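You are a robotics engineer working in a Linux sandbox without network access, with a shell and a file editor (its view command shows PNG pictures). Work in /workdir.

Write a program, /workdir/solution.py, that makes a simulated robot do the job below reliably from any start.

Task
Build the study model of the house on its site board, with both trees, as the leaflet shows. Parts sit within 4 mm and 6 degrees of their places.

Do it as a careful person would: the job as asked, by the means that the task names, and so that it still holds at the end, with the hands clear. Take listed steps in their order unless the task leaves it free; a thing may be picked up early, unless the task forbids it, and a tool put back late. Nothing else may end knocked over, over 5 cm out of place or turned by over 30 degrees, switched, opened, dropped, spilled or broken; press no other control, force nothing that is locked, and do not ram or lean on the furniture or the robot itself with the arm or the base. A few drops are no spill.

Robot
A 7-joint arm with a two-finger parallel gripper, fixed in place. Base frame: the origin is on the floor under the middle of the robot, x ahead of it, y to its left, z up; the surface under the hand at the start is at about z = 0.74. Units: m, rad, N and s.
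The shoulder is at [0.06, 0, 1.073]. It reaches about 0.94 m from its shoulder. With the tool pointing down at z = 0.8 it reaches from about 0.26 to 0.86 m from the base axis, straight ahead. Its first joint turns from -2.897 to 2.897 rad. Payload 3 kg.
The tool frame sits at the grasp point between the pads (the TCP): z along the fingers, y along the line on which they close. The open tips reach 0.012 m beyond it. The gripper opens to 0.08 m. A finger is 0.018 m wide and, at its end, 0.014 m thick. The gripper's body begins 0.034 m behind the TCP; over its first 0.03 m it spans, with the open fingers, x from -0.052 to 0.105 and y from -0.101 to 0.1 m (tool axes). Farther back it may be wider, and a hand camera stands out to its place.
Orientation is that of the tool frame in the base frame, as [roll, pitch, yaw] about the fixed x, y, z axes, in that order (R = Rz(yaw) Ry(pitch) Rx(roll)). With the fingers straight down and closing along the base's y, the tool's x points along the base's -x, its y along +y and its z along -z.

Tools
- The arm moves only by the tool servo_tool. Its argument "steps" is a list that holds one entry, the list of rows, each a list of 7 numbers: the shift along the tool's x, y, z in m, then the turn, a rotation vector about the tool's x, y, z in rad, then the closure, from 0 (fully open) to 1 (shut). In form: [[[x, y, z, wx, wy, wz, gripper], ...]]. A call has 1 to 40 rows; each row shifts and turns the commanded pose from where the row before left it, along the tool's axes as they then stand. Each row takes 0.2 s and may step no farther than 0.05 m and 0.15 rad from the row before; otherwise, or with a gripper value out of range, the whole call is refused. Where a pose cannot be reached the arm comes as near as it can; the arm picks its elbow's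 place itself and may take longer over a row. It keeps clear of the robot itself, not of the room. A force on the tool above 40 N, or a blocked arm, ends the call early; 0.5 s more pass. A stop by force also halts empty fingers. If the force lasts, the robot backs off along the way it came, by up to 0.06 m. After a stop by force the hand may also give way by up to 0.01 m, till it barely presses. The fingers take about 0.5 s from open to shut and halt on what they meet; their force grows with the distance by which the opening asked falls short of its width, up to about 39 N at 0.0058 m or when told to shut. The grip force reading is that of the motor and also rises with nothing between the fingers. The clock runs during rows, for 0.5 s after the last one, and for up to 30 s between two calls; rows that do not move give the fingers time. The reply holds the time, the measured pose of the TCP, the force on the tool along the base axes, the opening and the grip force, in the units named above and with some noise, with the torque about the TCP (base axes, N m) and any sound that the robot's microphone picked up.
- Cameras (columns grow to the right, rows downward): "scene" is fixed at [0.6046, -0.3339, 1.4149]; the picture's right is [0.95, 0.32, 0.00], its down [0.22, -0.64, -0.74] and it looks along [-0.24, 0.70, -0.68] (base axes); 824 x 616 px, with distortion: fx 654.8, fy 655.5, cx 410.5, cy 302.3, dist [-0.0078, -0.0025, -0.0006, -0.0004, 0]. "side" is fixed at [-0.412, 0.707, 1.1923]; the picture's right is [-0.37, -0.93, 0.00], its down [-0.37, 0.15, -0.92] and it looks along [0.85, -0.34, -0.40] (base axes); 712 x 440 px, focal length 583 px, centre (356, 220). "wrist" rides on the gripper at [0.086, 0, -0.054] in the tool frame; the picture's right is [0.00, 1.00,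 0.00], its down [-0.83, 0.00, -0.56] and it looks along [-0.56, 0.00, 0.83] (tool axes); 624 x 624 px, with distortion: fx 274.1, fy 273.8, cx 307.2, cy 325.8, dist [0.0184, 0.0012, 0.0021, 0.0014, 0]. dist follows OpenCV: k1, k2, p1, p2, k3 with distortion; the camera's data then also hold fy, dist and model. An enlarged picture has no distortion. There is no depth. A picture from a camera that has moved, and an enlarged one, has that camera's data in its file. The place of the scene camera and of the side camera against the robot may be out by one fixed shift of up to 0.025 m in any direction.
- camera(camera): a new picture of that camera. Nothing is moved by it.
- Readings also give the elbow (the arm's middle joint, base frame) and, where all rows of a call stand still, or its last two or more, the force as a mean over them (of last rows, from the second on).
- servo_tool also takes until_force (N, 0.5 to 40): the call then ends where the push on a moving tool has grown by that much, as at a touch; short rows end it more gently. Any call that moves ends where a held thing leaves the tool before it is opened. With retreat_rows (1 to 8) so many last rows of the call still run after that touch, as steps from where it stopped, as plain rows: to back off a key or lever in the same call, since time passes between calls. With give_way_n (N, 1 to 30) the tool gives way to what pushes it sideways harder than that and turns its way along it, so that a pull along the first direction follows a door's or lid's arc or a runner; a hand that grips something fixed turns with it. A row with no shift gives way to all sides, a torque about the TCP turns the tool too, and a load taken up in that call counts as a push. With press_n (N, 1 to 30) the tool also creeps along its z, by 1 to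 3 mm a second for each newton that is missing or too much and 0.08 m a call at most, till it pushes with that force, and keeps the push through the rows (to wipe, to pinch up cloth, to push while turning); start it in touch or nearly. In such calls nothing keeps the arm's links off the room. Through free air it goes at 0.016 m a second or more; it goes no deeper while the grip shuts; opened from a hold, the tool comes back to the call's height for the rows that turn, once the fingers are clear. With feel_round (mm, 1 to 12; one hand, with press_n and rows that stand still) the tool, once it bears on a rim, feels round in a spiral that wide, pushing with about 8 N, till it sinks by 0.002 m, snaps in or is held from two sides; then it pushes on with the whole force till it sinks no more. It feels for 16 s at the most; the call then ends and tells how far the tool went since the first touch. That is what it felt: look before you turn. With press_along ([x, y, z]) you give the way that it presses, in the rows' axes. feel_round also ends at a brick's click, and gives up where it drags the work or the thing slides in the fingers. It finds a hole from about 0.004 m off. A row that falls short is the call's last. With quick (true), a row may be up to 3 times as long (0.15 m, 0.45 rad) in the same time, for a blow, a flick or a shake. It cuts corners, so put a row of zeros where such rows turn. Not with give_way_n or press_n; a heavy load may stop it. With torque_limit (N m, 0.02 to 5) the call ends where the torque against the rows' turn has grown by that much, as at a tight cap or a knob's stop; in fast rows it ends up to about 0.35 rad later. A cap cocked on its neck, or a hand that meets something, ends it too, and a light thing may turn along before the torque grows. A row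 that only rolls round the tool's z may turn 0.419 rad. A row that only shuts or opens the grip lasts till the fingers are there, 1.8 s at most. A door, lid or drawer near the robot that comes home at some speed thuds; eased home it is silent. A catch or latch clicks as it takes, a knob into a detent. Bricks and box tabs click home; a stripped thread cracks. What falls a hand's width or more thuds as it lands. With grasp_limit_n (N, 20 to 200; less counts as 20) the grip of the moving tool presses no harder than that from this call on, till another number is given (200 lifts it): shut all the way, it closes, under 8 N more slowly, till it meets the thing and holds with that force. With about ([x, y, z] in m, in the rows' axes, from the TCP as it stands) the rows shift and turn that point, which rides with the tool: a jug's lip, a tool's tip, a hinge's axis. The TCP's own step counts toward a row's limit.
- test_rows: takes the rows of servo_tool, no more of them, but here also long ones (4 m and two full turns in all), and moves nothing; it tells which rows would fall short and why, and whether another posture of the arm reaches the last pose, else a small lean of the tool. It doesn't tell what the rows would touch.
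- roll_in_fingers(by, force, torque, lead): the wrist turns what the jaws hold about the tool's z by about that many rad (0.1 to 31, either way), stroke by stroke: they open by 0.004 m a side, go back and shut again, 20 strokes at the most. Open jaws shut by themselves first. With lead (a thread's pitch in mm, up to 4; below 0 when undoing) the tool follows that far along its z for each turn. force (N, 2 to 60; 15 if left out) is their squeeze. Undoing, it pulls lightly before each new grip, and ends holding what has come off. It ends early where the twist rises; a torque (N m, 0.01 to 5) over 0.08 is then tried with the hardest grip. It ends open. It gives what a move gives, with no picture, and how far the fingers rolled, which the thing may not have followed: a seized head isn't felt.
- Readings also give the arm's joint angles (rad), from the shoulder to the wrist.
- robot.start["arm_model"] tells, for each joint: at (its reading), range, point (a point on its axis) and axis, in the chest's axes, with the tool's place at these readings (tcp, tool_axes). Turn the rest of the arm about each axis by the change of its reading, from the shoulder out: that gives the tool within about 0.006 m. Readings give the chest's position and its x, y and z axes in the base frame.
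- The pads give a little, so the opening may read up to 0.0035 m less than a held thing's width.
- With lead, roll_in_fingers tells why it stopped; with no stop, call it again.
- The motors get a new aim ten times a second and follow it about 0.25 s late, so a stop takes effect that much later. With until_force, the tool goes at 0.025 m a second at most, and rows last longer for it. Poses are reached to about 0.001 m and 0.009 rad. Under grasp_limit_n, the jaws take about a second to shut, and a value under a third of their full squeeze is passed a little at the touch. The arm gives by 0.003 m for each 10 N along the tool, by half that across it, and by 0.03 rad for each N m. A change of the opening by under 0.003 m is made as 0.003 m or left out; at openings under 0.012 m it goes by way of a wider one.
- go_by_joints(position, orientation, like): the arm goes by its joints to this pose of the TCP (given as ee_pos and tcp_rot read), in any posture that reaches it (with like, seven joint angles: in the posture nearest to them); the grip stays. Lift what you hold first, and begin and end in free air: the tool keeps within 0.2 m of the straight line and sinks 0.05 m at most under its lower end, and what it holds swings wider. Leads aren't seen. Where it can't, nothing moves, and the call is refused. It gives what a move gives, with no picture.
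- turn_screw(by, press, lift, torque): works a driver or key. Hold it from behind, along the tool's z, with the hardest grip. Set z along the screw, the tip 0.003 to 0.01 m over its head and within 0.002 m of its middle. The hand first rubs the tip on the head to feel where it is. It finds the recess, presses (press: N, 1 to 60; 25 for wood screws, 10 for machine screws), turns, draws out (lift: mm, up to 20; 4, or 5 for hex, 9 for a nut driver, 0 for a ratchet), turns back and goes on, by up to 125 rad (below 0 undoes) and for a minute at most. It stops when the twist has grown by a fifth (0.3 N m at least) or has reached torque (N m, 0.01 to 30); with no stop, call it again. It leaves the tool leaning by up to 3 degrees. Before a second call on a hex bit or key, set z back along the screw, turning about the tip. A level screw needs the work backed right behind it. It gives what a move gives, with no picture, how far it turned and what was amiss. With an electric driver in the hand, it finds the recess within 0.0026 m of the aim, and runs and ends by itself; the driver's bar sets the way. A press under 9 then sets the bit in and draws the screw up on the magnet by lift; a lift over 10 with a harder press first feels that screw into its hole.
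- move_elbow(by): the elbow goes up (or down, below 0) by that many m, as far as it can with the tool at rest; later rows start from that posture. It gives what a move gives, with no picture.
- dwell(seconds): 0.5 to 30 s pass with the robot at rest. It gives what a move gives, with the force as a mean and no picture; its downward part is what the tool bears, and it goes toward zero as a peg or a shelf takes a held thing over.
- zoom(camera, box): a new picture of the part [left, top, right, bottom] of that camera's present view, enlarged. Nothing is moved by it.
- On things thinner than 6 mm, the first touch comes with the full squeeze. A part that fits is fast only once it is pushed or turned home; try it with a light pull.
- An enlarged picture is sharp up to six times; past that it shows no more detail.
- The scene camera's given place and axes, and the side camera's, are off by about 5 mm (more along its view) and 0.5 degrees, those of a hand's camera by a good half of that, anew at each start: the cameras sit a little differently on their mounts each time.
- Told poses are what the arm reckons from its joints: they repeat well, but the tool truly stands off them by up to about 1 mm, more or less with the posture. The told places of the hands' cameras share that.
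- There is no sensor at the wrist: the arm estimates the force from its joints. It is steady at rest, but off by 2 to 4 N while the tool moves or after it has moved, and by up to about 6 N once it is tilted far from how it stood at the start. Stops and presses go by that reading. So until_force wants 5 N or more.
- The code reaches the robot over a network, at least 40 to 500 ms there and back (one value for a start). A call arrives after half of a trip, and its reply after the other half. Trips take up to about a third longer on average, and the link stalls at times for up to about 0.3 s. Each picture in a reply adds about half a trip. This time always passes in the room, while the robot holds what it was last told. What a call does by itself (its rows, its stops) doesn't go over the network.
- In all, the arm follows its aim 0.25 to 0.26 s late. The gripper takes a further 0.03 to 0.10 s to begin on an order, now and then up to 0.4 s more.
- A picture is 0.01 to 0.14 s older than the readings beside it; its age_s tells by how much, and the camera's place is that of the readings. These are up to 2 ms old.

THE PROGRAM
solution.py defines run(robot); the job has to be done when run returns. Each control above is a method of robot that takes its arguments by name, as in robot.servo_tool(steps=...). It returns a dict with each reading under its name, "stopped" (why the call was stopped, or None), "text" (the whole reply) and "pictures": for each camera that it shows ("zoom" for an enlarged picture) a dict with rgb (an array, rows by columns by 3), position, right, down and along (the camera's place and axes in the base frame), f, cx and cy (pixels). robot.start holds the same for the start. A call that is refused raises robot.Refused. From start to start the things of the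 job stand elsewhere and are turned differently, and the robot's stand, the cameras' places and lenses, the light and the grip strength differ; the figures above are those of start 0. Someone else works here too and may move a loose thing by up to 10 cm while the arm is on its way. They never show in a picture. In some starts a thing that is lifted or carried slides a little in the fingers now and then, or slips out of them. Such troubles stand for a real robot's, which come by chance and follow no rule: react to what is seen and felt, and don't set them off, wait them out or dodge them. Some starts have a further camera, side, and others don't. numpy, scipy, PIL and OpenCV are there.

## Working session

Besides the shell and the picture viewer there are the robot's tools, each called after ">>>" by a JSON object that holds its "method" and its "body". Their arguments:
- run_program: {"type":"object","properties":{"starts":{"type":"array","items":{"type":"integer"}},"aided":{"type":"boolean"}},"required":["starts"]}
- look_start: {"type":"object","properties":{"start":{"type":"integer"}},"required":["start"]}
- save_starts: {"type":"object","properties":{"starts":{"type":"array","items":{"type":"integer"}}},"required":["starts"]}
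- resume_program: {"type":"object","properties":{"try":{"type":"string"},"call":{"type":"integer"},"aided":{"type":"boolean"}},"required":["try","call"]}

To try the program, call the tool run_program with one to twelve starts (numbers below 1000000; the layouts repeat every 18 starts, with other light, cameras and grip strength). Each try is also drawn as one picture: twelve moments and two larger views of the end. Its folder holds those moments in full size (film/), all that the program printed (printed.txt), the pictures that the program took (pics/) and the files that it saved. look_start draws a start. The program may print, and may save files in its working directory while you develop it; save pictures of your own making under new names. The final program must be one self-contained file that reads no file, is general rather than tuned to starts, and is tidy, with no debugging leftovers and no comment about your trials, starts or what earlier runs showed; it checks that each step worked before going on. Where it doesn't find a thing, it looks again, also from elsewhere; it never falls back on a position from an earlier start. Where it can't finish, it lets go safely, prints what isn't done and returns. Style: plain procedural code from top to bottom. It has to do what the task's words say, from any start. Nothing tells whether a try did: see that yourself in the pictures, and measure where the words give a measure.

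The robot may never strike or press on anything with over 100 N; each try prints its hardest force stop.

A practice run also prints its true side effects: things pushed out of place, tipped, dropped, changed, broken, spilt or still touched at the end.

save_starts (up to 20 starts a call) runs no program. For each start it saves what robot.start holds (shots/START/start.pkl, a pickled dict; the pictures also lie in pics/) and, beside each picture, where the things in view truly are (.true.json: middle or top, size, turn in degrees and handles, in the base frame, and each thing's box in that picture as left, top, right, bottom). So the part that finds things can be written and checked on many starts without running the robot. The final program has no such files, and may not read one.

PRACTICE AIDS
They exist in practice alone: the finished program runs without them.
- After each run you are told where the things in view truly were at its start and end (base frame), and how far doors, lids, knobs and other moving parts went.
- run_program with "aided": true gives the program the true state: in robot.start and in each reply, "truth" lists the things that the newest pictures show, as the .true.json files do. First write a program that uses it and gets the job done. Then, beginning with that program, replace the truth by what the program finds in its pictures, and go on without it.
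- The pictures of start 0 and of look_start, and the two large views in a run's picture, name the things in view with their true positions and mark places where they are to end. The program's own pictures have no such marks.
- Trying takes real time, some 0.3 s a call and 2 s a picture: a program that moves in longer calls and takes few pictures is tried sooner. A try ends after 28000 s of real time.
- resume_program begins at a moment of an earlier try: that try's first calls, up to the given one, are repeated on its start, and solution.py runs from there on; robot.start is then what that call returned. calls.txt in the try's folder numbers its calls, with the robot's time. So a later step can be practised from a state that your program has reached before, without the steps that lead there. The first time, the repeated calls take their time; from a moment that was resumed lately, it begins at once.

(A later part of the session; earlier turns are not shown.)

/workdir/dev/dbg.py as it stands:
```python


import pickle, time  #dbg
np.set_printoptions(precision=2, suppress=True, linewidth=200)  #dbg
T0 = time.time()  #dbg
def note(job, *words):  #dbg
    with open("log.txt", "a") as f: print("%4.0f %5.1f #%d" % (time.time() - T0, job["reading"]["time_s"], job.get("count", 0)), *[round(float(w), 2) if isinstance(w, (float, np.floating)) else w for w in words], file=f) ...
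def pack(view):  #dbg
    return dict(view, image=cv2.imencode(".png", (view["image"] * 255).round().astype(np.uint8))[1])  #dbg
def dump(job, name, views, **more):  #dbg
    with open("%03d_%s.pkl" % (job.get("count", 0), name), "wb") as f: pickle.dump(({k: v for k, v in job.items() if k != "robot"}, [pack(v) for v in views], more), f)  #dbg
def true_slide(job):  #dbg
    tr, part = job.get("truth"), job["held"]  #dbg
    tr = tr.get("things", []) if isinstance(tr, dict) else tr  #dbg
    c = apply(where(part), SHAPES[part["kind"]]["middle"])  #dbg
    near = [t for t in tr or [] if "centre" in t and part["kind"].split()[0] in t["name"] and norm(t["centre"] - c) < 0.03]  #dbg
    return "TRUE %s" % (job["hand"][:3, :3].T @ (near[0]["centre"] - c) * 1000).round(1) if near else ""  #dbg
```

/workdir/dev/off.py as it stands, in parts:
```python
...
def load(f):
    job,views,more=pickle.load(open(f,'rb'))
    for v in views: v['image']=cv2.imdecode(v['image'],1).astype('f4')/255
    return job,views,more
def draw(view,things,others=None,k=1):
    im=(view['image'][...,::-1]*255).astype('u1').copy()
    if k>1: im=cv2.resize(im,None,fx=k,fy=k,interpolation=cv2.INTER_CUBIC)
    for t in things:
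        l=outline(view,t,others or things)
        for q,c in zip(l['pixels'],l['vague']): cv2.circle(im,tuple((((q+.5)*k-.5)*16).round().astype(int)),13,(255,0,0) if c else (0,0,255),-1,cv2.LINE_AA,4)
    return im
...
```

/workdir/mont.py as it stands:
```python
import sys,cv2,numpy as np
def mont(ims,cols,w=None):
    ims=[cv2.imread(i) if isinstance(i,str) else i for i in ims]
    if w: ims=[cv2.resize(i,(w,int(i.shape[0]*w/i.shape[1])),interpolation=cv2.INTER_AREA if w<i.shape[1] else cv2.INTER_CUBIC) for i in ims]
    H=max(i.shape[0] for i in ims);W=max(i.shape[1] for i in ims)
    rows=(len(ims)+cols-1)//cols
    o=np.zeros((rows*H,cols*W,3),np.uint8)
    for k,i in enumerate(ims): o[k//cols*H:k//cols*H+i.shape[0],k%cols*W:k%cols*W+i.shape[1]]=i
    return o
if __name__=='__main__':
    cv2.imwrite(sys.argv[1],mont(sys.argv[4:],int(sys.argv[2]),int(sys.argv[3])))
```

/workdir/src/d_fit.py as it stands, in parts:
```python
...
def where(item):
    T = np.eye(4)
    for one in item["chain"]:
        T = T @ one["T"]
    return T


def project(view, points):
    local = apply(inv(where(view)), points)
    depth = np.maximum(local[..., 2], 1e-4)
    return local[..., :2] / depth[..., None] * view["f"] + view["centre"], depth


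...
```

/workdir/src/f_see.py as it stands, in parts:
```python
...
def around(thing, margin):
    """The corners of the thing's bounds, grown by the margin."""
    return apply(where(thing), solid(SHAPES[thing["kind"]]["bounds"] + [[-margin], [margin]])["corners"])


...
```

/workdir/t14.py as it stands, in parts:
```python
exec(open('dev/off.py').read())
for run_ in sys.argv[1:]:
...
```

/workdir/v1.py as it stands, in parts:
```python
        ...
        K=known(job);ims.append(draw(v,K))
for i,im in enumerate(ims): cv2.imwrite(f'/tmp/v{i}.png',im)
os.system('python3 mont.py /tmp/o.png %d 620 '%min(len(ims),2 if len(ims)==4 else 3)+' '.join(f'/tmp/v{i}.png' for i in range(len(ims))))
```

>>> {"method": "run_program", "body": {"starts": [0,2,4,10,11,16], "aided": true}}

```text
start 0: the program ran to its end; ended at 1122 s after 615 calls; force stops 0; side effects: none; picture: runs/023_start0/film.png
truly, at the start (base frame, m): site board middle [0.411, 0.438, 0.749], turned 139.0 degrees; window wall middle [0.241, 0.721, 0.778], turned -54.0 degrees; red wall middle [0.159, 0.715, 0.778], turned -54.0 degrees; blue wall middle [0.151, 0.606, 0.778], turned -54.0 degrees; model column middle [0.559, 0.31, 0.782], turned -47.0 degrees; model column middle [0.593, 0.274, 0.782], turned -47.0 degrees; model column middle [0.599, 0.348, 0.782], turned -47.0 degrees; model column middle [0.633, 0.312, 0.782], turned -47.0 degrees; model staircase middle [0.455, 0.181, 0.778], turned 23.0 degrees; long floor slab middle [0.584, 0.115, 0.746], turned 140.0 degrees; terrace slab middle [0.111, 0.489, 0.746], turned 142.0 degrees; notched wall middle [0.208, 0.646, 0.772], turned -54.0 degrees; notched wall middle [0.102, 0.674, 0.772], turned -54.0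 degrees; roof beam middle [0.297, 0.222, 0.748], turned -50.0 degrees; roof beam middle [0.292, 0.325, 0.748], turned 112.0 degrees; roof slab middle [0.533, 0.042, 0.757], turned -45.0 degrees
truly, at the end (base frame, m): site board middle [0.411, 0.438, 0.749], turned 139.0 degrees; window wall middle [0.398, 0.369, 0.78], turned -41.0 degrees; red wall middle [0.458, 0.34, 0.78], turned -132.0 degrees; blue wall middle [0.371, 0.456, 0.78], turned -42.0 degrees; model column middle [0.559, 0.31, 0.782], turned -47.0 degrees; model column middle [0.332, 0.433, 0.784], turned -41.0 degrees; model column middle [0.428, 0.388, 0.784], turned 139.0 degrees; model column middle [0.439, 0.509, 0.784], turned 49.0 degrees; model staircase middle [0.455, 0.181, 0.778], turned 23.0 degrees; long floor slab middle [0.584, 0.115, 0.746], turned 140.0 degrees; terrace slab middle [0.111, 0.489, 0.746], turned 142.0 degrees; notched wall middle [0.208, 0.646, 0.772], turned -55.0 degrees; notched wall middle [0.103, 0.674, 0.772], turned -55.0 degrees; roof beam middle [0.297, 0.222, 0.748], turned -50.0 degrees; roof beam middle [0.292, 0.325, 0.748], turned 112.0 degrees; roof slab middle [0.533, 0.042, 0.757], turned -45.0 degrees
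Setback: the column is not where it was seen.
Setback: the column is not where it was seen.
Setback: the column is not where it was seen.
Setback: a column was not found.
Setback: the column is not where it was seen.
Setback: the hand finds no hold on the column.
Setback: the hand finds no hold on the column.
Setback: the hand finds no hold on the column.
Setback: the hand finds no hold on the column.
Setback: the hand finds no hold on the column.
Setback: the hand finds no hold on the column.
Setback: the hand finds no hold on the column.
Setback: the hand finds no hold on the column.
actions [1, 1, 1, 6, 1, 1, 8, 0, 0, 0, 0, 0, 0, 0, 0, 0, 0] time 1067 pics 204
Not done: column, staircase, long slab, terrace slab, notched wall, notched wall, beam, beam, roof, tree, tree.

start 2: the program ran to its end; ended at 538 s after 450 calls; force stops 0; side effects: none; picture: runs/023_start2/film.png
truly, at the start (base frame, m): site board middle [0.548, 0.39, 0.749], turned -47.0 degrees; window wall middle [0.41, 0.666, 0.778], turned -62.0 degrees; red wall middle [0.328, 0.67, 0.778], turned -62.0 degrees; blue wall middle [0.306, 0.563, 0.778], turned -62.0 degrees; model column middle [0.688, 0.209, 0.782], turned -48.0 degrees; model column middle [0.721, 0.172, 0.782], turned -48.0 degrees; model column middle [0.729, 0.246, 0.782], turned -48.0 degrees; model column middle [0.762, 0.209, 0.782], turned -48.0 degrees; model staircase middle [0.906, 0.205, 0.778], turned 103.0 degrees; long floor slab middle [0.687, 0.076, 0.746], turned -40.0 degrees; terrace slab middle [0.213, 0.486, 0.746], turned -92.0 degrees; notched wall middle [0.368, 0.596, 0.772], turned -62.0 degrees; notched wall middle [0.266, 0.637, 0.772], turned -62.0 degrees; roof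 beam middle [0.385, 0.301, 0.748], turned -86.0 degrees; roof beam middle [0.532, 0.168, 0.748], turned -3.0 degrees; roof slab middle [0.625, 0.014, 0.757], turned 142.0 degrees
truly, at the end (base frame, m): site board middle [0.548, 0.39, 0.749], turned -47.0 degrees; window wall middle [0.567, 0.458, 0.78], turned -47.0 degrees; red wall middle [0.51, 0.492, 0.78], turned 43.0 degrees; blue wall middle [0.587, 0.369, 0.78], turned -47.0 degrees; model column middle [0.536, 0.441, 0.784], turned -47.0 degrees; model column middle [0.513, 0.323, 0.784], turned 43.0 degrees; model column middle [0.627, 0.388, 0.784], turned 43.0 degrees; model column middle [0.534, 0.299, 0.784], turned 133.0 degrees; model staircase middle [0.906, 0.205, 0.778], turned 103.0 degrees; long floor slab middle [0.687, 0.076, 0.746], turned -40.0 degrees; terrace slab middle [0.213, 0.486, 0.746], turned -92.0 degrees; notched wall middle [0.368, 0.596, 0.772], turned -62.0 degrees; notched wall middle [0.266, 0.637, 0.772], turned -62.0 degrees; roof beam middle [0.385, 0.301, 0.748], turned -86.0 degrees; roof beam middle [0.532, 0.168, 0.748], turned -3.0 degrees; roof slab middle [0.625, 0.014, 0.757], turned 142.0 degrees
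Setback: the hand finds no hold on the staircase.
Setback: the hand finds no hold on the staircase.
Setback: the hand finds no hold on the staircase.
Setback: the hand finds no hold on the staircase.
Setback: the hand finds no hold on the staircase.
Setback: the hand finds no hold on the staircase.
Setback: the hand finds no hold on the staircase.
actions [1, 1, 1, 1, 1, 1, 1, 8, 0, 0, 0, 0, 0, 0, 0, 0, 0] time 655 pics 151
Not done: staircase, long slab, terrace slab, notched wall, notched wall, beam, beam, roof, tree, tree.

start 4: the program ran to its end; ended at 1081 s after 686 calls; force stops 0; side effects: none; picture: runs/023_start4/film.png
truly, at the start (base frame, m): site board middle [0.259, 0.496, 0.749], turned -44.0 degrees; window wall middle [0.074, 0.839, 0.778], turned -22.0 degrees; red wall middle [0.01, 0.79, 0.778], turned -22.0 degrees; blue wall middle [0.062, 0.694, 0.778], turned -22.0 degrees; model column middle [0.403, 0.361, 0.782], turned -45.0 degrees; model column middle [0.438, 0.325, 0.782], turned -45.0 degrees; model column middle [0.442, 0.4, 0.782], turned -45.0 degrees; model column middle [0.477, 0.364, 0.782], turned -45.0 degrees; model staircase middle [0.655, 0.485, 0.778], turned -86.0 degrees; long floor slab middle [0.506, 0.202, 0.746], turned -46.0 degrees; terrace slab middle [-0.129, 0.666, 0.746], turned -89.0 degrees; notched wall middle [0.088, 0.759, 0.772], turned -22.0 degrees; notched wall middle [-0.016, 0.725, 0.772], turned -22.0 degrees; roof beam middle [-0.007, 0.553, 0.748], turned 136.0 degrees; roof beam middle [0.252, 0.3, 0.748], turned 133.0 degrees; roof slab middle [0.381, 0.163, 0.757], turned 128.0 degrees
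truly, at the end (base frame, m): site board middle [0.259, 0.496, 0.749], turned -44.0 degrees; window wall middle [0.274, 0.565, 0.78], turned 136.0 degrees; red wall middle [0.216, 0.596, 0.78], turned 46.0 degrees; blue wall middle [0.298, 0.478, 0.78], turned -44.0 degrees; model column middle [0.244, 0.547, 0.784], turned 136.0 degrees; model column middle [0.228, 0.426, 0.784], turned 46.0 degrees; model column middle [0.338, 0.499, 0.784], turned -134.0 degrees; model column middle [0.245, 0.41, 0.789], turned -44.0 degrees; model staircase middle [0.655, 0.485, 0.778], turned -86.0 degrees; long floor slab middle [0.506, 0.202, 0.746], turned -46.0 degrees; terrace slab middle [-0.129, 0.666, 0.746], turned -89.0 degrees; notched wall middle [0.088, 0.759, 0.772], turned -22.0 degrees; notched wall middle [-0.016, 0.725, 0.772], turned -22.0 degrees; roof beam middle [-0.007, 0.553, 0.748], turned 136.0 degrees; roof beam middle [0.252, 0.3, 0.748], turned 133.0 degrees; roof slab middle [0.381, 0.163, 0.757], turned 128.0 degrees
Setback: the red wall slipped out of the fingers.
Setback: the column slipped out of the fingers.
Setback: the column has been moved.
Setback: the column has been moved.
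Setback: the column has been moved.
Setback: the column has been moved.
Setback: the column is not where it was seen.
Setback: the column has been moved.
Setback: the column has been moved.
actions [1, 2, 2, 1, 1, 1, 8, 0, 0, 0, 0, 0, 0, 0, 0, 0, 0] time 1091 pics 205
Not done: column, staircase, long slab, terrace slab, notched wall, notched wall, beam, beam, roof, tree, tree.

start 10: the program ran to its end; ended at 1303 s after 1113 calls; force stops 0; side effects: none; picture: runs/023_start10/film.png
truly, at the start (base frame, m): site board middle [0.452, 0.407, 0.749], turned 55.0 degrees; window wall middle [0.38, 0.66, 0.778], turned -52.0 degrees; red wall middle [0.299, 0.649, 0.778], turned -52.0 degrees; blue wall middle [0.296, 0.54, 0.778], turned -52.0 degrees; model column middle [0.576, 0.287, 0.782], turned -61.0 degrees; model column middle [0.6, 0.243, 0.782], turned -61.0 degrees; model column middle [0.624, 0.314, 0.782], turned -61.0 degrees; model column middle [0.648, 0.27, 0.782], turned -61.0 degrees; model staircase middle [0.846, 0.124, 0.778], turned 24.0 degrees; long floor slab middle [0.707, 0.027, 0.746], turned -136.0 degrees; terrace slab middle [0.064, 0.533, 0.746], turned 94.0 degrees; notched wall middle [0.351, 0.583, 0.772], turned -52.0 degrees; notched wall middle [0.244, 0.606, 0.772], turned -52.0 degrees; roof beam middle [0.254, 0.323, 0.748], turned -26.0 degrees; roof beam middle [0.405, 0.153, 0.748], turned -42.0 degrees; roof slab middle [0.562, 0.148, 0.757], turned 120.0 degrees
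truly, at the end (base frame, m): site board middle [0.452, 0.407, 0.749], turned 55.0 degrees; window wall middle [0.382, 0.412, 0.78], turned -125.0 degrees; red wall middle [0.361, 0.349, 0.78], turned -35.0 degrees; blue wall middle [0.465, 0.45, 0.78], turned -125.0 degrees; model column middle [0.545, 0.414, 0.784], turned 145.0 degrees; model column middle [0.438, 0.485, 0.784], turned -125.0 degrees; model column middle [0.526, 0.387, 0.784], turned 54.0 degrees; model column middle [0.405, 0.385, 0.784], turned 55.0 degrees; model staircase middle [0.473, 0.367, 0.786], turned 55.0 degrees; long floor slab middle [0.407, 0.414, 0.818], turned 55.0 degrees; terrace slab middle [0.506, 0.421, 0.818], turned 55.0 degrees; notched wall middle [0.432, 0.452, 0.843], turned -35.0 degrees; notched wall middle [0.37, 0.361, 0.843], turned -35.0 degrees; roof beam middle [0.414, 0.398, 0.868], turned 56.0 degrees; roof beam middle [0.709, 0.062, 0.748], turned -45.0 degrees; roof slab middle [0.562, 0.148, 0.757], turned 120.0 degrees
Setback: the beam is not where it was seen.
Setback: the beam has been moved.
Setback: the beam is not where it was seen.
Setback: the beam is not where it was seen.
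Setback: the beam did not stay put.
Setback: the beam did not stay put.
actions [1, 1, 1, 1, 1, 1, 1, 1, 1, 1, 1, 1, 1, 8, 0, 0, 0] time 1432 pics 291
Not done: beam, roof, tree, tree.

start 11: the program ran to its end; ended at 773 s after 399 calls; force stops 0; side effects: none; picture: runs/023_start11/film.png
truly, at the start (base frame, m): site board middle [0.477, 0.46, 0.749], turned 140.0 degrees; window wall middle [0.388, 0.76, 0.778], turned -45.0 degrees; red wall middle [0.308, 0.74, 0.778], turned -45.0 degrees; blue wall middle [0.318, 0.632, 0.778], turned -45.0 degrees; model column middle [0.646, 0.297, 0.782], turned -43.0 degrees; model column middle [0.683, 0.262, 0.782], turned -43.0 degrees; model column middle [0.684, 0.337, 0.782], turned -43.0 degrees; model column middle [0.72, 0.303, 0.782], turned -43.0 degrees; model staircase middle [0.827, 0.198, 0.778], turned -168.0 degrees; long floor slab middle [0.647, 0.142, 0.746], turned -39.0 degrees; terrace slab middle [0.197, 0.6, 0.746], turned 175.0 degrees; notched wall middle [0.367, 0.681, 0.772], turned -45.0 degrees; notched wall middle [0.259, 0.691, 0.772], turned -45.0 degrees; roof beam middle [0.253, 0.422, 0.748], turned -83.0 degrees; roof beam middle [0.466, 0.239, 0.748], turned -73.0 degrees; roof slab middle [0.58, 0.065, 0.757], turned 122.0 degrees
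truly, at the end (base frame, m): site board middle [0.477, 0.46, 0.749], turned 140.0 degrees; window wall middle [0.465, 0.391, 0.78], turned 140.0 degrees; red wall middle [0.526, 0.363, 0.78], turned -130.0 degrees; blue wall middle [0.436, 0.477, 0.78], turned -40.0 degrees; model column middle [0.646, 0.297, 0.782], turned -43.0 degrees; model column middle [0.683, 0.262, 0.782], turned -43.0 degrees; model column middle [0.684, 0.337, 0.782], turned -43.0 degrees; model column middle [0.72, 0.303, 0.782], turned -43.0 degrees; model staircase middle [0.827, 0.198, 0.778], turned -168.0 degrees; long floor slab middle [0.647, 0.142, 0.746], turned -39.0 degrees; terrace slab middle [0.197, 0.6, 0.746], turned 175.0 degrees; notched wall middle [0.367, 0.681, 0.772], turned -45.0 degrees; notched wall middle [0.259, 0.691, 0.772], turned -45.0 degrees; roof beam middle [0.253, 0.422, 0.748], turned -83.0 degrees; roof beam middle [0.466, 0.239, 0.748], turned -73.0 degrees; roof slab middle [0.58, 0.065, 0.757], turned 122.0 degrees
Setback: the column is not where it was seen.
Setback: the column is not where it was seen.
Setback: the column is not where it was seen.
Setback: the column is not where it was seen.
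Setback: the column is not where it was seen.
Setback: the column is not where it was seen.
Setback: the column has been moved.
Setback: the column has been moved.
actions [1, 1, 1, 8, 0, 0, 0, 0, 0, 0, 0, 0, 0, 0, 0, 0, 0] time 732 pics 142
Not done: column, column, column, column, staircase, long slab, terrace slab, notched wall, notched wall, beam, beam, roof, tree, tree.

start 16: the program ran to its end; ended at 2610 s after 2024 calls; force stops 0; side effects: none; picture: runs/023_start16/film.png
truly, at the start (base frame, m): site board middle [0.423, 0.386, 0.749], turned -44.0 degrees; window wall middle [0.296, 0.661, 0.778], turned -58.0 degrees; red wall middle [0.214, 0.66, 0.778], turned -58.0 degrees; blue wall middle [0.199, 0.552, 0.778], turned -58.0 degrees; model column middle [0.587, 0.261, 0.782], turned -59.0 degrees; model column middle [0.612, 0.218, 0.782], turned -59.0 degrees; model column middle [0.634, 0.289, 0.782], turned -59.0 degrees; model column middle [0.659, 0.246, 0.782], turned -59.0 degrees; model staircase middle [0.721, -0.018, 0.778], turned 39.0 degrees; long floor slab middle [0.625, 0.083, 0.746], turned -45.0 degrees; terrace slab middle [0.088, 0.505, 0.746], turned -142.0 degrees; notched wall middle [0.259, 0.589, 0.772], turned -58.0 degrees; notched wall middle [0.155, 0.623, 0.772], turned -58.0 degrees; roof beam middle [0.275, 0.356, 0.748], turned -51.0 degrees; roof beam middle [0.391, 0.203, 0.748], turned -21.0 degrees; roof slab middle [0.59, -0.04, 0.757], turned -43.0 degrees
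truly, at the end (base frame, m): site board middle [0.423, 0.386, 0.749], turned -44.0 degrees; window wall middle [0.439, 0.455, 0.78], turned -44.0 degrees; red wall middle [0.381, 0.486, 0.78], turned -134.0 degrees; blue wall middle [0.462, 0.366, 0.78], turned -44.0 degrees; model column middle [0.409, 0.436, 0.784], turned -44.0 degrees; model column middle [0.503, 0.388, 0.784], turned -134.0 degrees; model column middle [0.414, 0.294, 0.784], turned 135.0 degrees; model column middle [0.392, 0.317, 0.784], turned -135.0 degrees; model staircase middle [0.381, 0.372, 0.786], turned -45.0 degrees; long floor slab middle [0.438, 0.431, 0.818], turned -44.0 degrees; terrace slab middle [0.428, 0.331, 0.818], turned -44.0 degrees; notched wall middle [0.392, 0.477, 0.843], turned -135.0 degrees; notched wall middle [0.47, 0.399, 0.843], turned 45.0 degrees; roof beam middle [-0.019, 0.68, 0.748], turned 45.0 degrees; roof beam middle [0.42, 0.427, 0.868], turned 135.0 degrees; roof slab middle [0.59, -0.04, 0.757], turned -43.0 degrees
Setback: the beam is not where it was seen.
Setback: the beam does not go in.
Setback: the beam does not go in.
Setback: the beam does not go in.
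Setback: the beam does not go in.
Setback: the beam does not go in.
actions [1, 1, 1, 1, 1, 1, 1, 1, 1, 1, 1, 1, 1, 8, 0, 0, 0] time 3018 pics 655
Not done: beam, roof, tree, tree.
```

```bash
cd /workdir; for s in 0 11; do echo "--- $s"; ./lg 023_start$s | grep -E "fit (column|wall rack)|REVIEW|SETBACK|NO HOLD" | cut -c1-120 | head -24; done
```

```text
--- 0
 63 49.8 #17 fit wall rack [0.45, 0.45, 0.44, 0.44] [0.2 0. 0. ..] [649.04 319. 739.99]
 74 49.8 #17 fit column rack [0.68, 0.66, 0.58, 0.57] [0.47 0.79 0.35..] [619.58 333.27 739.99]
 119 49.8 #17 fit column [0.95] [558.78 310.25 ..]
 120 49.8 #17 fit column [0. 0.88] [598.84 348.19 ..]
 121 49.8 #17 fit column [0. 0. 0.91] [593.23 273.78 ..]
 122 49.8 #17 fit column [0. 0. 0. 0.89] [633.34 311.54 ..]
 172 49.8 #17 fit wall rack [0.85 0.75 0.85 0.75 0.34 0.85 0.75 0.85 0.75 0.34 0.67] [184.06 680.46 ..]
 387 291.5 #58 REVIEW notched wall 0.44 0.53 [0.44 0.81]
 460 368.2 #76 fit column [0.56 0.56] [558.48 310.78 ..]
 460 368.2 #76 SETBACK the column is not where it was seen
 475 390.6 #80 fit column [0. 0.] [558.59 310.29 ..]
 476 390.6 #80 fit column [0. 0. 0. 0. 0. 0. 0. 0.] [558.62 310.34 ..]
 479 390.6 #80 fit column [0.27, 0.27, 0.21, 0.19, 0.3, 0.25, 0.18, 0.18] [0. 0.14 0. ..] [428.98 785.39 739.99]
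 483 390.6 #80 fit column [0.32, 0.31, 0.31, 0.3, 0.29, 0.28] [0. 0.47 0.53..] [556.33 306.16 828.57]
 499 418.8 #84 fit column [0. 0.] [559.01 310.36 ..]
 499 418.8 #84 fit column [0. 0. 0. 0. 0. 0. 0. 0.] [559. 310.29 ..]
 503 418.8 #84 fit column [0.37, 0.28, 0.24, 0.23, 0.41, 0.3, 0.24, 0.23] [0. 0. 0.54..] [558.34 308.3 745.99]
 505 418.8 #84 fit column [0.43, 0.42, 0.42, 0.4, 0.37, 0.35] [0.55 0.55 0.52..] [555.76 308.33 814.35]
 520 445.4 #88 fit column [0. 0.] [558.75 311.14 ..]
 521 445.4 #88 fit column [0. 0. 0. 0. 0. 0. 0. 0.] [558.59 310.59 ..]
 524 445.4 #88 fit column [0.24, 0.21, 0.18, 0.17, 0.27, 0.19, 0.18, 0.18] [0. 0.32 0. ..] [638.23 552.1 739.99]
 527 445.4 #88 fit column [0.28, 0.28, 0.28, 0.25, 0.24, 0.24] [0.6 0. 0.54..] [163.24 550.31 767.06]
 527 445.4 #88 NO HOLD column (4, 1918) 90 0
 539 467.6 #91 fit column [0.54 0.54] [599.07 347.86 ..]
--- 11
 65 48.5 #17 fit wall rack [0.53, 0.53, 0.47, 0.47] [0.75 0.62 0.29..] [338.95 711.99 739.98]
 76 48.5 #17 fit column rack [0.59, 0.57, 0.49, 0.48] [0.49 0.78 0.38..] [704.98 323.93 739.98]
 79 48.5 #17 fit column [0.95] [646.12 297.22 ..]
 79 48.5 #17 fit column [0. 0.91] [683.7 337.2 ..]
 79 48.5 #17 fit column [0. 0. 0.92] [682.34 263.04 ..]
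 81 48.5 #17 fit column [0. 0. 0. 0.96] [720.06 302.88 ..]
 223 140.1 #35 REVIEW red wall 0.45 0.44 [0.45 0.91]
 361 279.1 #67 fit column [0.46 0.46] [646.72 296.85 ..]
 361 279.1 #67 SETBACK the column is not where it was seen
 374 300.9 #71 fit column [0. 0.] [646.99 298.51 ..]
 375 300.9 #71 fit column [0. 0. 0. 0. 0. 0. 0. 0.] [646.94 297.86 ..]
 378 300.9 #71 fit column [0.27, 0.23, 0.21, 0.2, 0.32, 0.2, 0.2, 0.18] [0. 0. 0.44..] [646.56 297.71 745.98]
 388 319.5 #73 REVIEW column 0.42 0.3 [0.46 0.64]
 388 319.5 #73 fit column [0.78 0.7 ] [646.52 297.61 ..]
 390 322.6 #74 fit column [0.5 0.36] [646.23 297.66 ..]
 390 322.6 #74 SETBACK the column is not where it was seen
 403 345.3 #78 REVIEW column 0.44 0.28 [0.74 0.41]
 403 345.3 #78 fit column [0.91] [684.19 337.83 ..]
 404 345.3 #78 fit column [0.69 0.7 ] [645.94 294.77 ..]
 411 359.6 #80 REVIEW column 0.34 0.28 [0.34 0.91]
 412 359.6 #80 fit column [0.97] [683.28 262.62 ..]
 412 359.6 #80 REVIEW column 0.31 0.28 [0.31 0.94]
 412 359.6 #80 fit column [0.95] [721.29 302.81 ..]
 414 362.8 #81 fit column [0. 0.] [654.25 302.28 ..]
```

```bash
cd /workdir && ls runs/023_start11/*ready* runs/023_start0/*ready* | xargs -n1 basename | tr '\n' ' '; for s in 0 2 4 10 11 16; do echo; echo -n "$s: "; for k in BLOCKED SLID "lower " HOME REVIEW; do echo -n "$k $(grep -c "$k" runs/023_start$s/log.txt) "; done; done
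```

```text
022_ready.pkl 042_ready.pkl 059_ready.pkl 076_ready.pkl 091_ready.pkl 106_ready.pkl 145_ready.pkl 152_ready.pkl 169_ready.pkl 190_ready.pkl 022_ready.pkl 036_ready.pkl 053_ready.pkl 067_ready.pkl 074_ready.pkl 081_ready.pkl 088_ready.pkl 103_ready.pkl 110_ready.pkl 
0: BLOCKED 0 SLID 0 lower  6 HOME 4 REVIEW 4 
2: BLOCKED 0 SLID 3 lower  8 HOME 3 REVIEW 1 
4: BLOCKED 0 SLID 3 lower  7 HOME 8 REVIEW 12 
10: BLOCKED 4 SLID 1 lower  18 HOME 6 REVIEW 6 
11: BLOCKED 0 SLID 0 lower  3 HOME 3 REVIEW 11 
16: BLOCKED 1 SLID 11 lower  49 HOME 5 REVIEW 3 
```

```bash
cd /workdir && cat > v2.py <<'EOF'
exec(open('dev/off.py').read())
# usage: v2.py cols run/prefix[:views][@kind] ... ; crops round the kind's nearest thing if given
ims=[]
for a in sys.argv[2:]:
    a,_,kind=a.partition('@');f,_,sel=a.partition(':');raw='r' in sel;sel=sel.replace('r','')
    job,V,m=load(sorted(glob.glob(f'runs/{f}*.pkl'))[0])
    K=[t for t in job['things'] if t['chain']]
    for i,v in enumerate(V):
        if sel and str(i) not in sel: continue
        k=3 if kind else 1
        im=draw(v,[] if raw else K,k=k)
        if kind:
            t=min([t for t in K if t['kind'].startswith(kind)],key=lambda t:norm(where(t)[:3,3]-job['hand'][:3,3]))
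            p=project(v,around(t,.012))[0]*k;c=(p.min(0)+p.max(0))/2;r=np.ptp(p,axis=0).max()/2
            im=cv2.getRectSubPix(im,(int(2*r),int(2*r)),tuple(c))
        ims.append(im)
for i,im in enumerate(ims): cv2.imwrite(f'/tmp/v{i}.png',im)
n=int(sys.argv[1])
os.system('python3 mont.py /tmp/o.png %d %d '%(n,min(700,1500//n))+' '.join(f'/tmp/v{i}.png' for i in range(len(ims))))
EOF
python3 v2.py 3 023_start11/067_ready:r 023_start11/067_ready 023_start11/080_review:0@column 023_start0/076_ready:r 023_start0/076_ready 023_start0/091_ready
```

```text
(no output)
```

View /tmp/o.png

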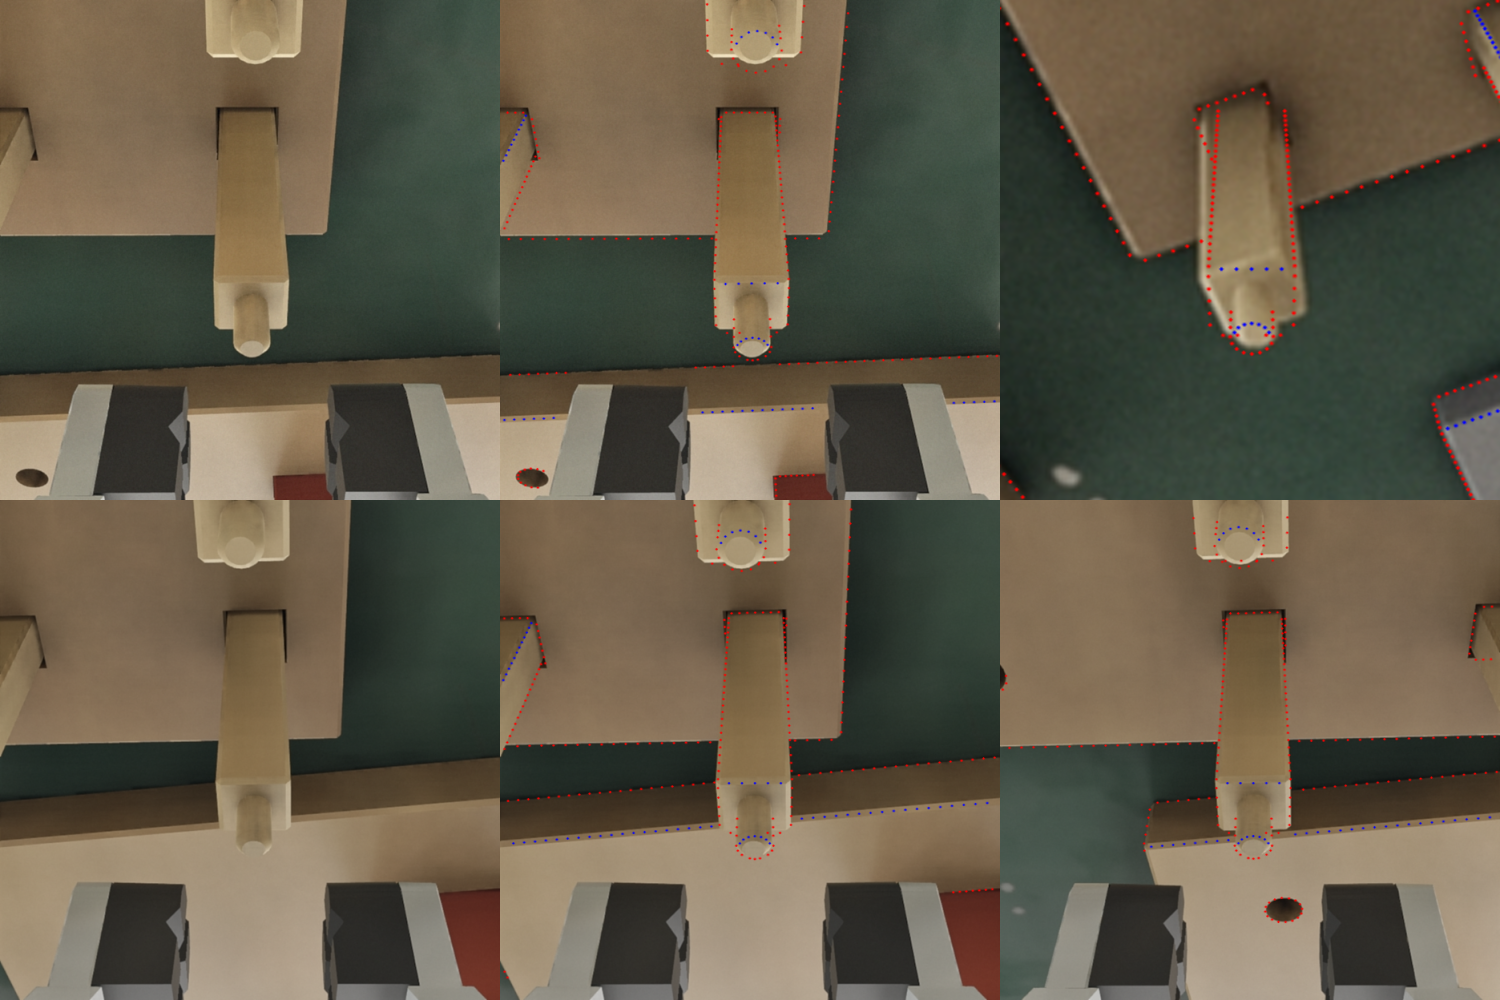

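```bash
cd /workdir && ./lg 023_start4 | grep -E -A7 "STOP" | cut -c1-190 | head -34; ./lg 023_start4 | grep -E "hold window|ASIDE|closed" | cut -c1-170 | head -12
```

```text
 324 204.6 #41 STOP stopped in row 4: the held thing left the tool; the commanded pose is now the measured one [0.2173, 0.597, 0.8256] [-2.2, 0.1, -0.4] 0.0
 324 204.6 #41 SETBACK the red wall slipped out of the fingers
 324 204.6 #41 === step 1 red wall 2
 329 212.2 #41 HOME [0.79 -0.38 0.38 2.52 0.17 0.97 -0.74] [1.16 -0.35 0.03 2.53 0.01 0.96 -0.61]
 340 228.9 #45 fit red wall [0.99] [215.21 595.81 ..]
 340 228.9 #45 === step 2 window wall 1
 342 228.9 #45 hold window wall 1 1 7.16 at [-41.87 0. 64.83] w 12.0 pick [0.83 -1.26 -0. -0.65] put [0.59 -1.24 -0. -0.65]
 342 228.9 #45 hold window wall 1 1 7.16 at [-41.87 0. 64.83] w 12.0 pick [0.83 -1.26 -0. -0.65] put [0.81 0.29 -0. -0.65]
--
 759 657.3 #134 STOP stopped in row 4: the held thing left the tool; the commanded pose is now the measured one [0.2519, 0.4044, 0.8527] [0.3, -1.1, -0.3] 0.0
 759 657.3 #134 SETBACK the column slipped out of the fingers
 759 657.3 #134 === step 6 column 2
 771 676.7 #138 fit column [0.36 0.35] [250.37 404.23 ..]
 772 676.7 #138 fit column [0.19 0.13 0.38 0.38 0.19 0.14 0.38 0.38] [474.56 364.47 ..]
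 775 676.7 #138 fit column [0.24, 0.22, 0.22, 0.22, 0.24, 0.23, 0.23, 0.19] [0. 0.36 0.34..] [16.74 702.13 740. ]
 779 676.7 #138 fit column [0.34, 0.33, 0.33, 0.33, 0.32, 0.32] [0. 0.59 0. ..] [47.24 676.22 763.34]
 793 702.7 #142 fit column [0.43 0.42] [250.09 402.94 ..]
 231 114.9 #22 closed 11.5 18.0 [0.5, 0.3, 1.7] [0.31 -0.06 0.7 1.59 -2. -3.16]
 307 189.5 #38 closed 11.5 28.4 [-0.6, -1.5, 0.7] [0.3 -0.36 -0.5 0.41 -2. -1.34]
 342 228.9 #45 hold window wall 1 1 7.16 at [-41.87 0. 64.83] w 12.0 pick [0.83 -1.26 -0. -0.65] put [0.59 -1.24 -0. -0.65]
 342 228.9 #45 hold window wall 1 1 7.16 at [-41.87 0. 64.83] w 12.0 pick [0.83 -1.26 -0. -0.65] put [0.81 0.29 -0. -0.65]
 342 228.9 #45 ASIDE window wall
 352 245.9 #48 closed 11.2 29.2 [0.3, 1.4, -0.1] [0.1 0.37 -0.41 0.24 0.49 -4.37]
 355 248.6 #48 hold window wall 1 17 2.05 at [-42.2 0. 65.1] w 12.0 pick [0.82 -1.27 0. -0.65] put [0.47 -3.17 0. -0.65]
 369 257.3 #51 hold window wall 1 16 2.05 at [-43.93 0.01 65.08] w 12.0 pick [0.52 -2.7 0. -0.66] put [0.47 -3.17 -0. -0.65]
 385 283.2 #53 hold window wall 1 1 0.0 at [-0. 0. 62.] w 12.0 pick [0.43 -0.03 -0. -0. ] put [0.6 -1.17 -0. -0. ]
 396 296.5 #56 closed 11.8 18.0 [-0.3, -1.1, -0.2] [0.19 -0.18 -0. 3.59 -2. 1.99]
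 400 299.2 #56 hold window wall 1 1 0.36 at [0.19 0. 62. ] w 12.0 pick [0.43 -0.03 0. 0. ] put [0.6 -1.17 -0. -0. ]
 488 397.9 #76 closed 11.5 28.6 [0.3, -0.1, 0.8] [-0.18 0.03 0.17 -4.22 -1.84 1.79]
```

```bash
cd /workdir && ./lg 023_start10 | sed -n '/step 13 beam 1/,$p' | grep -vE "grip|short|lower" | cut -c1-150 | head -40;  echo; ./lg 023_start16 | sed -n '/step 12 beam 1/,$p' | grep -E "hold|confirm|lower|SETB|gauge|BLOCK" | cut -c1-150 | head -18
```

```text
1153 975.9 #240 === step 13 beam 1
1155 977.7 #240 hold beam 166 316 1.45 at [0. 0. 14.] w 10.0 pick [0.38 -2. -0. 0. ] put [0.53 -0.07 -0. 0. ]
1159 983.7 #242 REVIEW beam 0.28 0.43 [0.28 0.7 ]
1159 983.7 #242 fit beam [0.92] [406.19 151.02 ..]
1161 985.7 #243 fit beam [0.34 0.46] [405.09 151.98 ..]
1161 985.7 #243 SETBACK the beam is not where it was seen
1161 985.7 #243 === step 13 beam 2
1174 1005.0 #247 fit beam [0. 0.] [404.28 151.94 ..]
1175 1005.0 #247 fit beam [0.72, 0.54, 0.52, 0.25] [0. 0.47 0.52..] [375.07 178.87 740.01]
1178 1005.0 #247 fit beam [0.72, 0.72, 0.54, 0.54, 0.53, 0.52] [0. 0.71 0.48..] [404.59 152.31 756.86]
1178 1005.0 #247 NO HOLD beam (2, 1985) 0 0
1179 1005.0 #247 NO HOLD beam (32, 1985) 0 0
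1179 1005.0 #247 NO HOLD beam (32, 1985) 0 0
1183 1005.0 #247 hold beam 1 3 6.54 at [-3.1 0. -4.07] w 10.0 pick [0.38 -1.99 -0.03 0.66] put [0.63 -0.74 -0. -0.92]
1183 1005.0 #247 ASIDE beam
1191 1021.9 #250 fit beam [0.72 0.72] [403.94 153.41 ..]
1199 1030.4 #250 closed 9.3 21.7 [-0.2, 1.3, 1.3] [0.47 -0.07 0. -1.73 2.11 5.69]
1202 1033.0 #250 hold beam 1 23 3.43 at [-2.72 0. -4.35] w 10.0 pick [0.37 -1.99 -0.04 0.68] put [0.48 -1.81 -0. -0.91]
1218 1047.2 #252 fit beam [0.67 0.67] [168.18 469.7 ..]
1218 1047.2 #252 === step 13 beam 3
1221 1048.8 #252 hold beam 262 319 7.91 at [-6.2 0. 19.14] w 10.0 pick [0.48 -1.8 0. 1.05] put [0.52 -0.07 -0. -0.52]
1223 1048.8 #252 NO HOLD beam (32, 3734) 9 4
1223 1048.8 #252 hold beam 1 1 7.29 at [0.98 11.69 8. ] w 16.0 pick [0.47 -0.26 0. -0.79] put [0.64 -1.51 -0. 0.79]
1223 1048.8 #252 ASIDE beam
1228 1055.7 #254 REVIEW beam 0.36 0.51 [0.36 0.73]
1228 1055.7 #254 fit beam [0.63 0.63] [167.02 469.38 ..]
1229 1055.7 #254 fit beam [0.24, 0.21, 0.18, 0.17] [0.06 0.14 0.21..] [98.55 968.39 740.01]
1229 1055.7 #254 REVIEW roof 0.21 0.25 [0.55 0.27]
1229 1055.7 #254 fit roof [0.22 0.26] [563.47 143.87 ..]
1231 1055.7 #254 fit roof [0.12, 0.11, 0.11, 0.11] [0.03 0.25 0.06..] [551.81 924.93 740.01]
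1231 1055.7 #254 SETBACK the beam has been moved
1231 1055.7 #254 === step 13 beam 4
1236 1063.5 #254 HOME [0.34 -0.38 0.44 2.52 0.2 0.98 -0.75] [0.83 -0.35 -0.03 2.52 -0.01 0.96 -0.59]
1246 1080.1 #258 fit beam [0.76 0.76] [167.13 470.01 ..]
1248 1080.1 #258 hold beam 259 317 7.82 at [-6.2 0. 19.14] w 10.0 pick [0.48 -1.75 0. 1.03] put [0.52 -0.07 -0. -0.52]
1249 1080.1 #258 NO HOLD beam (32, 3735) 9 4
1258 1080.1 #258 hold beam 2 19 7.31 at [0.98 11.69 8. ] w 16.0 pick [0.47 -0.21 -0.02 -0.79] put [0.65 -3.05 -0. 0.79]
1258 1080.1 #258 ASIDE beam
1266 1094.8 #261 fit beam [0.56 0.55] [166.51 474.74 ..]
1266 1094.8 #261 SETBACK the beam is not where it was seen

1013 892.1 #231 hold beam 944 220 3.18 at [-32.85 -0. 16.53] w 10.0 pick [0.41 0.86 0. 0.26] put [0.56 -1.43 -0. 0.26]
1026 915.9 #234 hold beam 1 2 0.99 at [-32.67 -0. 16.4 ] w 10.0 pick [0.41 0.85 -0. 0.26] put [0.56 -1.43 -0. 0.26]
1039 924.0 #238 gauge [-0.52 -0.57 15.21 -2.53 4.14 4.35] board [0.17 -0.09 0.2 ] [0.88 0.95 0.97 0.93 0.98 0.96]
1052 934.5 #241 gauge [-0.05 -0.13 15.39 -2.79 4.41 1.61] board [-0.09 -0.06 0.02] [0.89 0.95 0.98 0.95 0.98 0.96]
1062 946.3 #241 lower 15.39 left -0.26 2.2:-0.2,-0.3,2.8 F-0 4.3:-0.5,-0.3,4.2 F-1 6.5:-0.5,-0.1,6.9 F-1 8.7:-0.3,-0.2,8.8 F-0 10.9:-0.2,-0.3,10.3 F0 
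1065 946.3 #243 confirm 12 0.96 [0.96 0.7 ] rival 0.94 1.67 [-0.76 0.58 -7.61]
1072 951.1 #245 confirm 12 0.99 [0.99 0.95] rival 0.99 1.17 [-0.81 0.59 -7.74]
1074 951.1 #245 hold beam 272 156 2.08 at [0. 0. 16.] w 10.0 pick [0.42 -1.22 -0. -0. ] put [0.59 -1.49 -0. 0. ]
1080 960.5 #248 SETBACK the beam is not where it was seen
1104 980.3 #252 hold beam 37 1 7.09 at [1.98 0. -5.88] w 10.0 pick [0.41 -1.22 0.01 0.65] put [0.68 0.92 -0. -0.92]
1119 1008.5 #255 hold beam 1 19 3.45 at [1.6 0. -6.33] w 10.0 pick [0.41 -1.24 -0.01 0.63] put [0.47 -2.88 -0. -0.92]
1131 1021.0 #256 lower 4.1 left -0.5 2.0:0.1,0.0,2.4 F-0 4.1:0.0,-0.2,3.4 F-1 6.1:-0.3,0.0,4.6 F3
1138 1026.7 #257 hold beam 265 335 7.93 at [-2.71 0. 20.35] w 10.0 pick [0.45 0.26 0. -0.92] put [0.59 -1.49 -0. 0.65]
1139 1026.7 #257 hold beam 1 1 6.41 at [-2.71 0. 20.35] w 10.0 pick [0.45 0.26 0. -0.92] put [0.69 -1.45 -0. 0.65]
1153 1047.6 #260 hold beam 1 20 2.41 at [-2.87 0. 19.91] w 10.0 pick [0.45 0.28 -0. -0.89] put [0.58 0.83 -0. 0.65]
1169 1061.4 #261 lower 4.58 left -0.02 2.2:0.4,-0.1,2.3 F-1 4.4:0.3,-0.3,3.5 F1 6.6:0.4,-0.4,4.6 F5
1179 1074.9 #262 hold beam 188 360 1.52 at [0. 0. 14.] w 10.0 pick [0.58 0.84 0. -0. ] put [0.59 -1.49 -0. 0. ]
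1192 1091.3 #265 hold beam 1 2 1.78 at [-0.21 -0. 14.19] w 10.0 pick [0.58 0.83 0.01 0. ] put [0.59 -1.49 -0. 0. ]
```

```bash
cd /workdir && python3 v2.py 3 023_start10/243_ready:r 023_start10/243_ready 023_start10/247_lost:1@beam 023_start4/138_lost:0r@column 023_start4/138_lost:1r@column 023_start4/138_lost:3r@column
```

```text
(no output)
```

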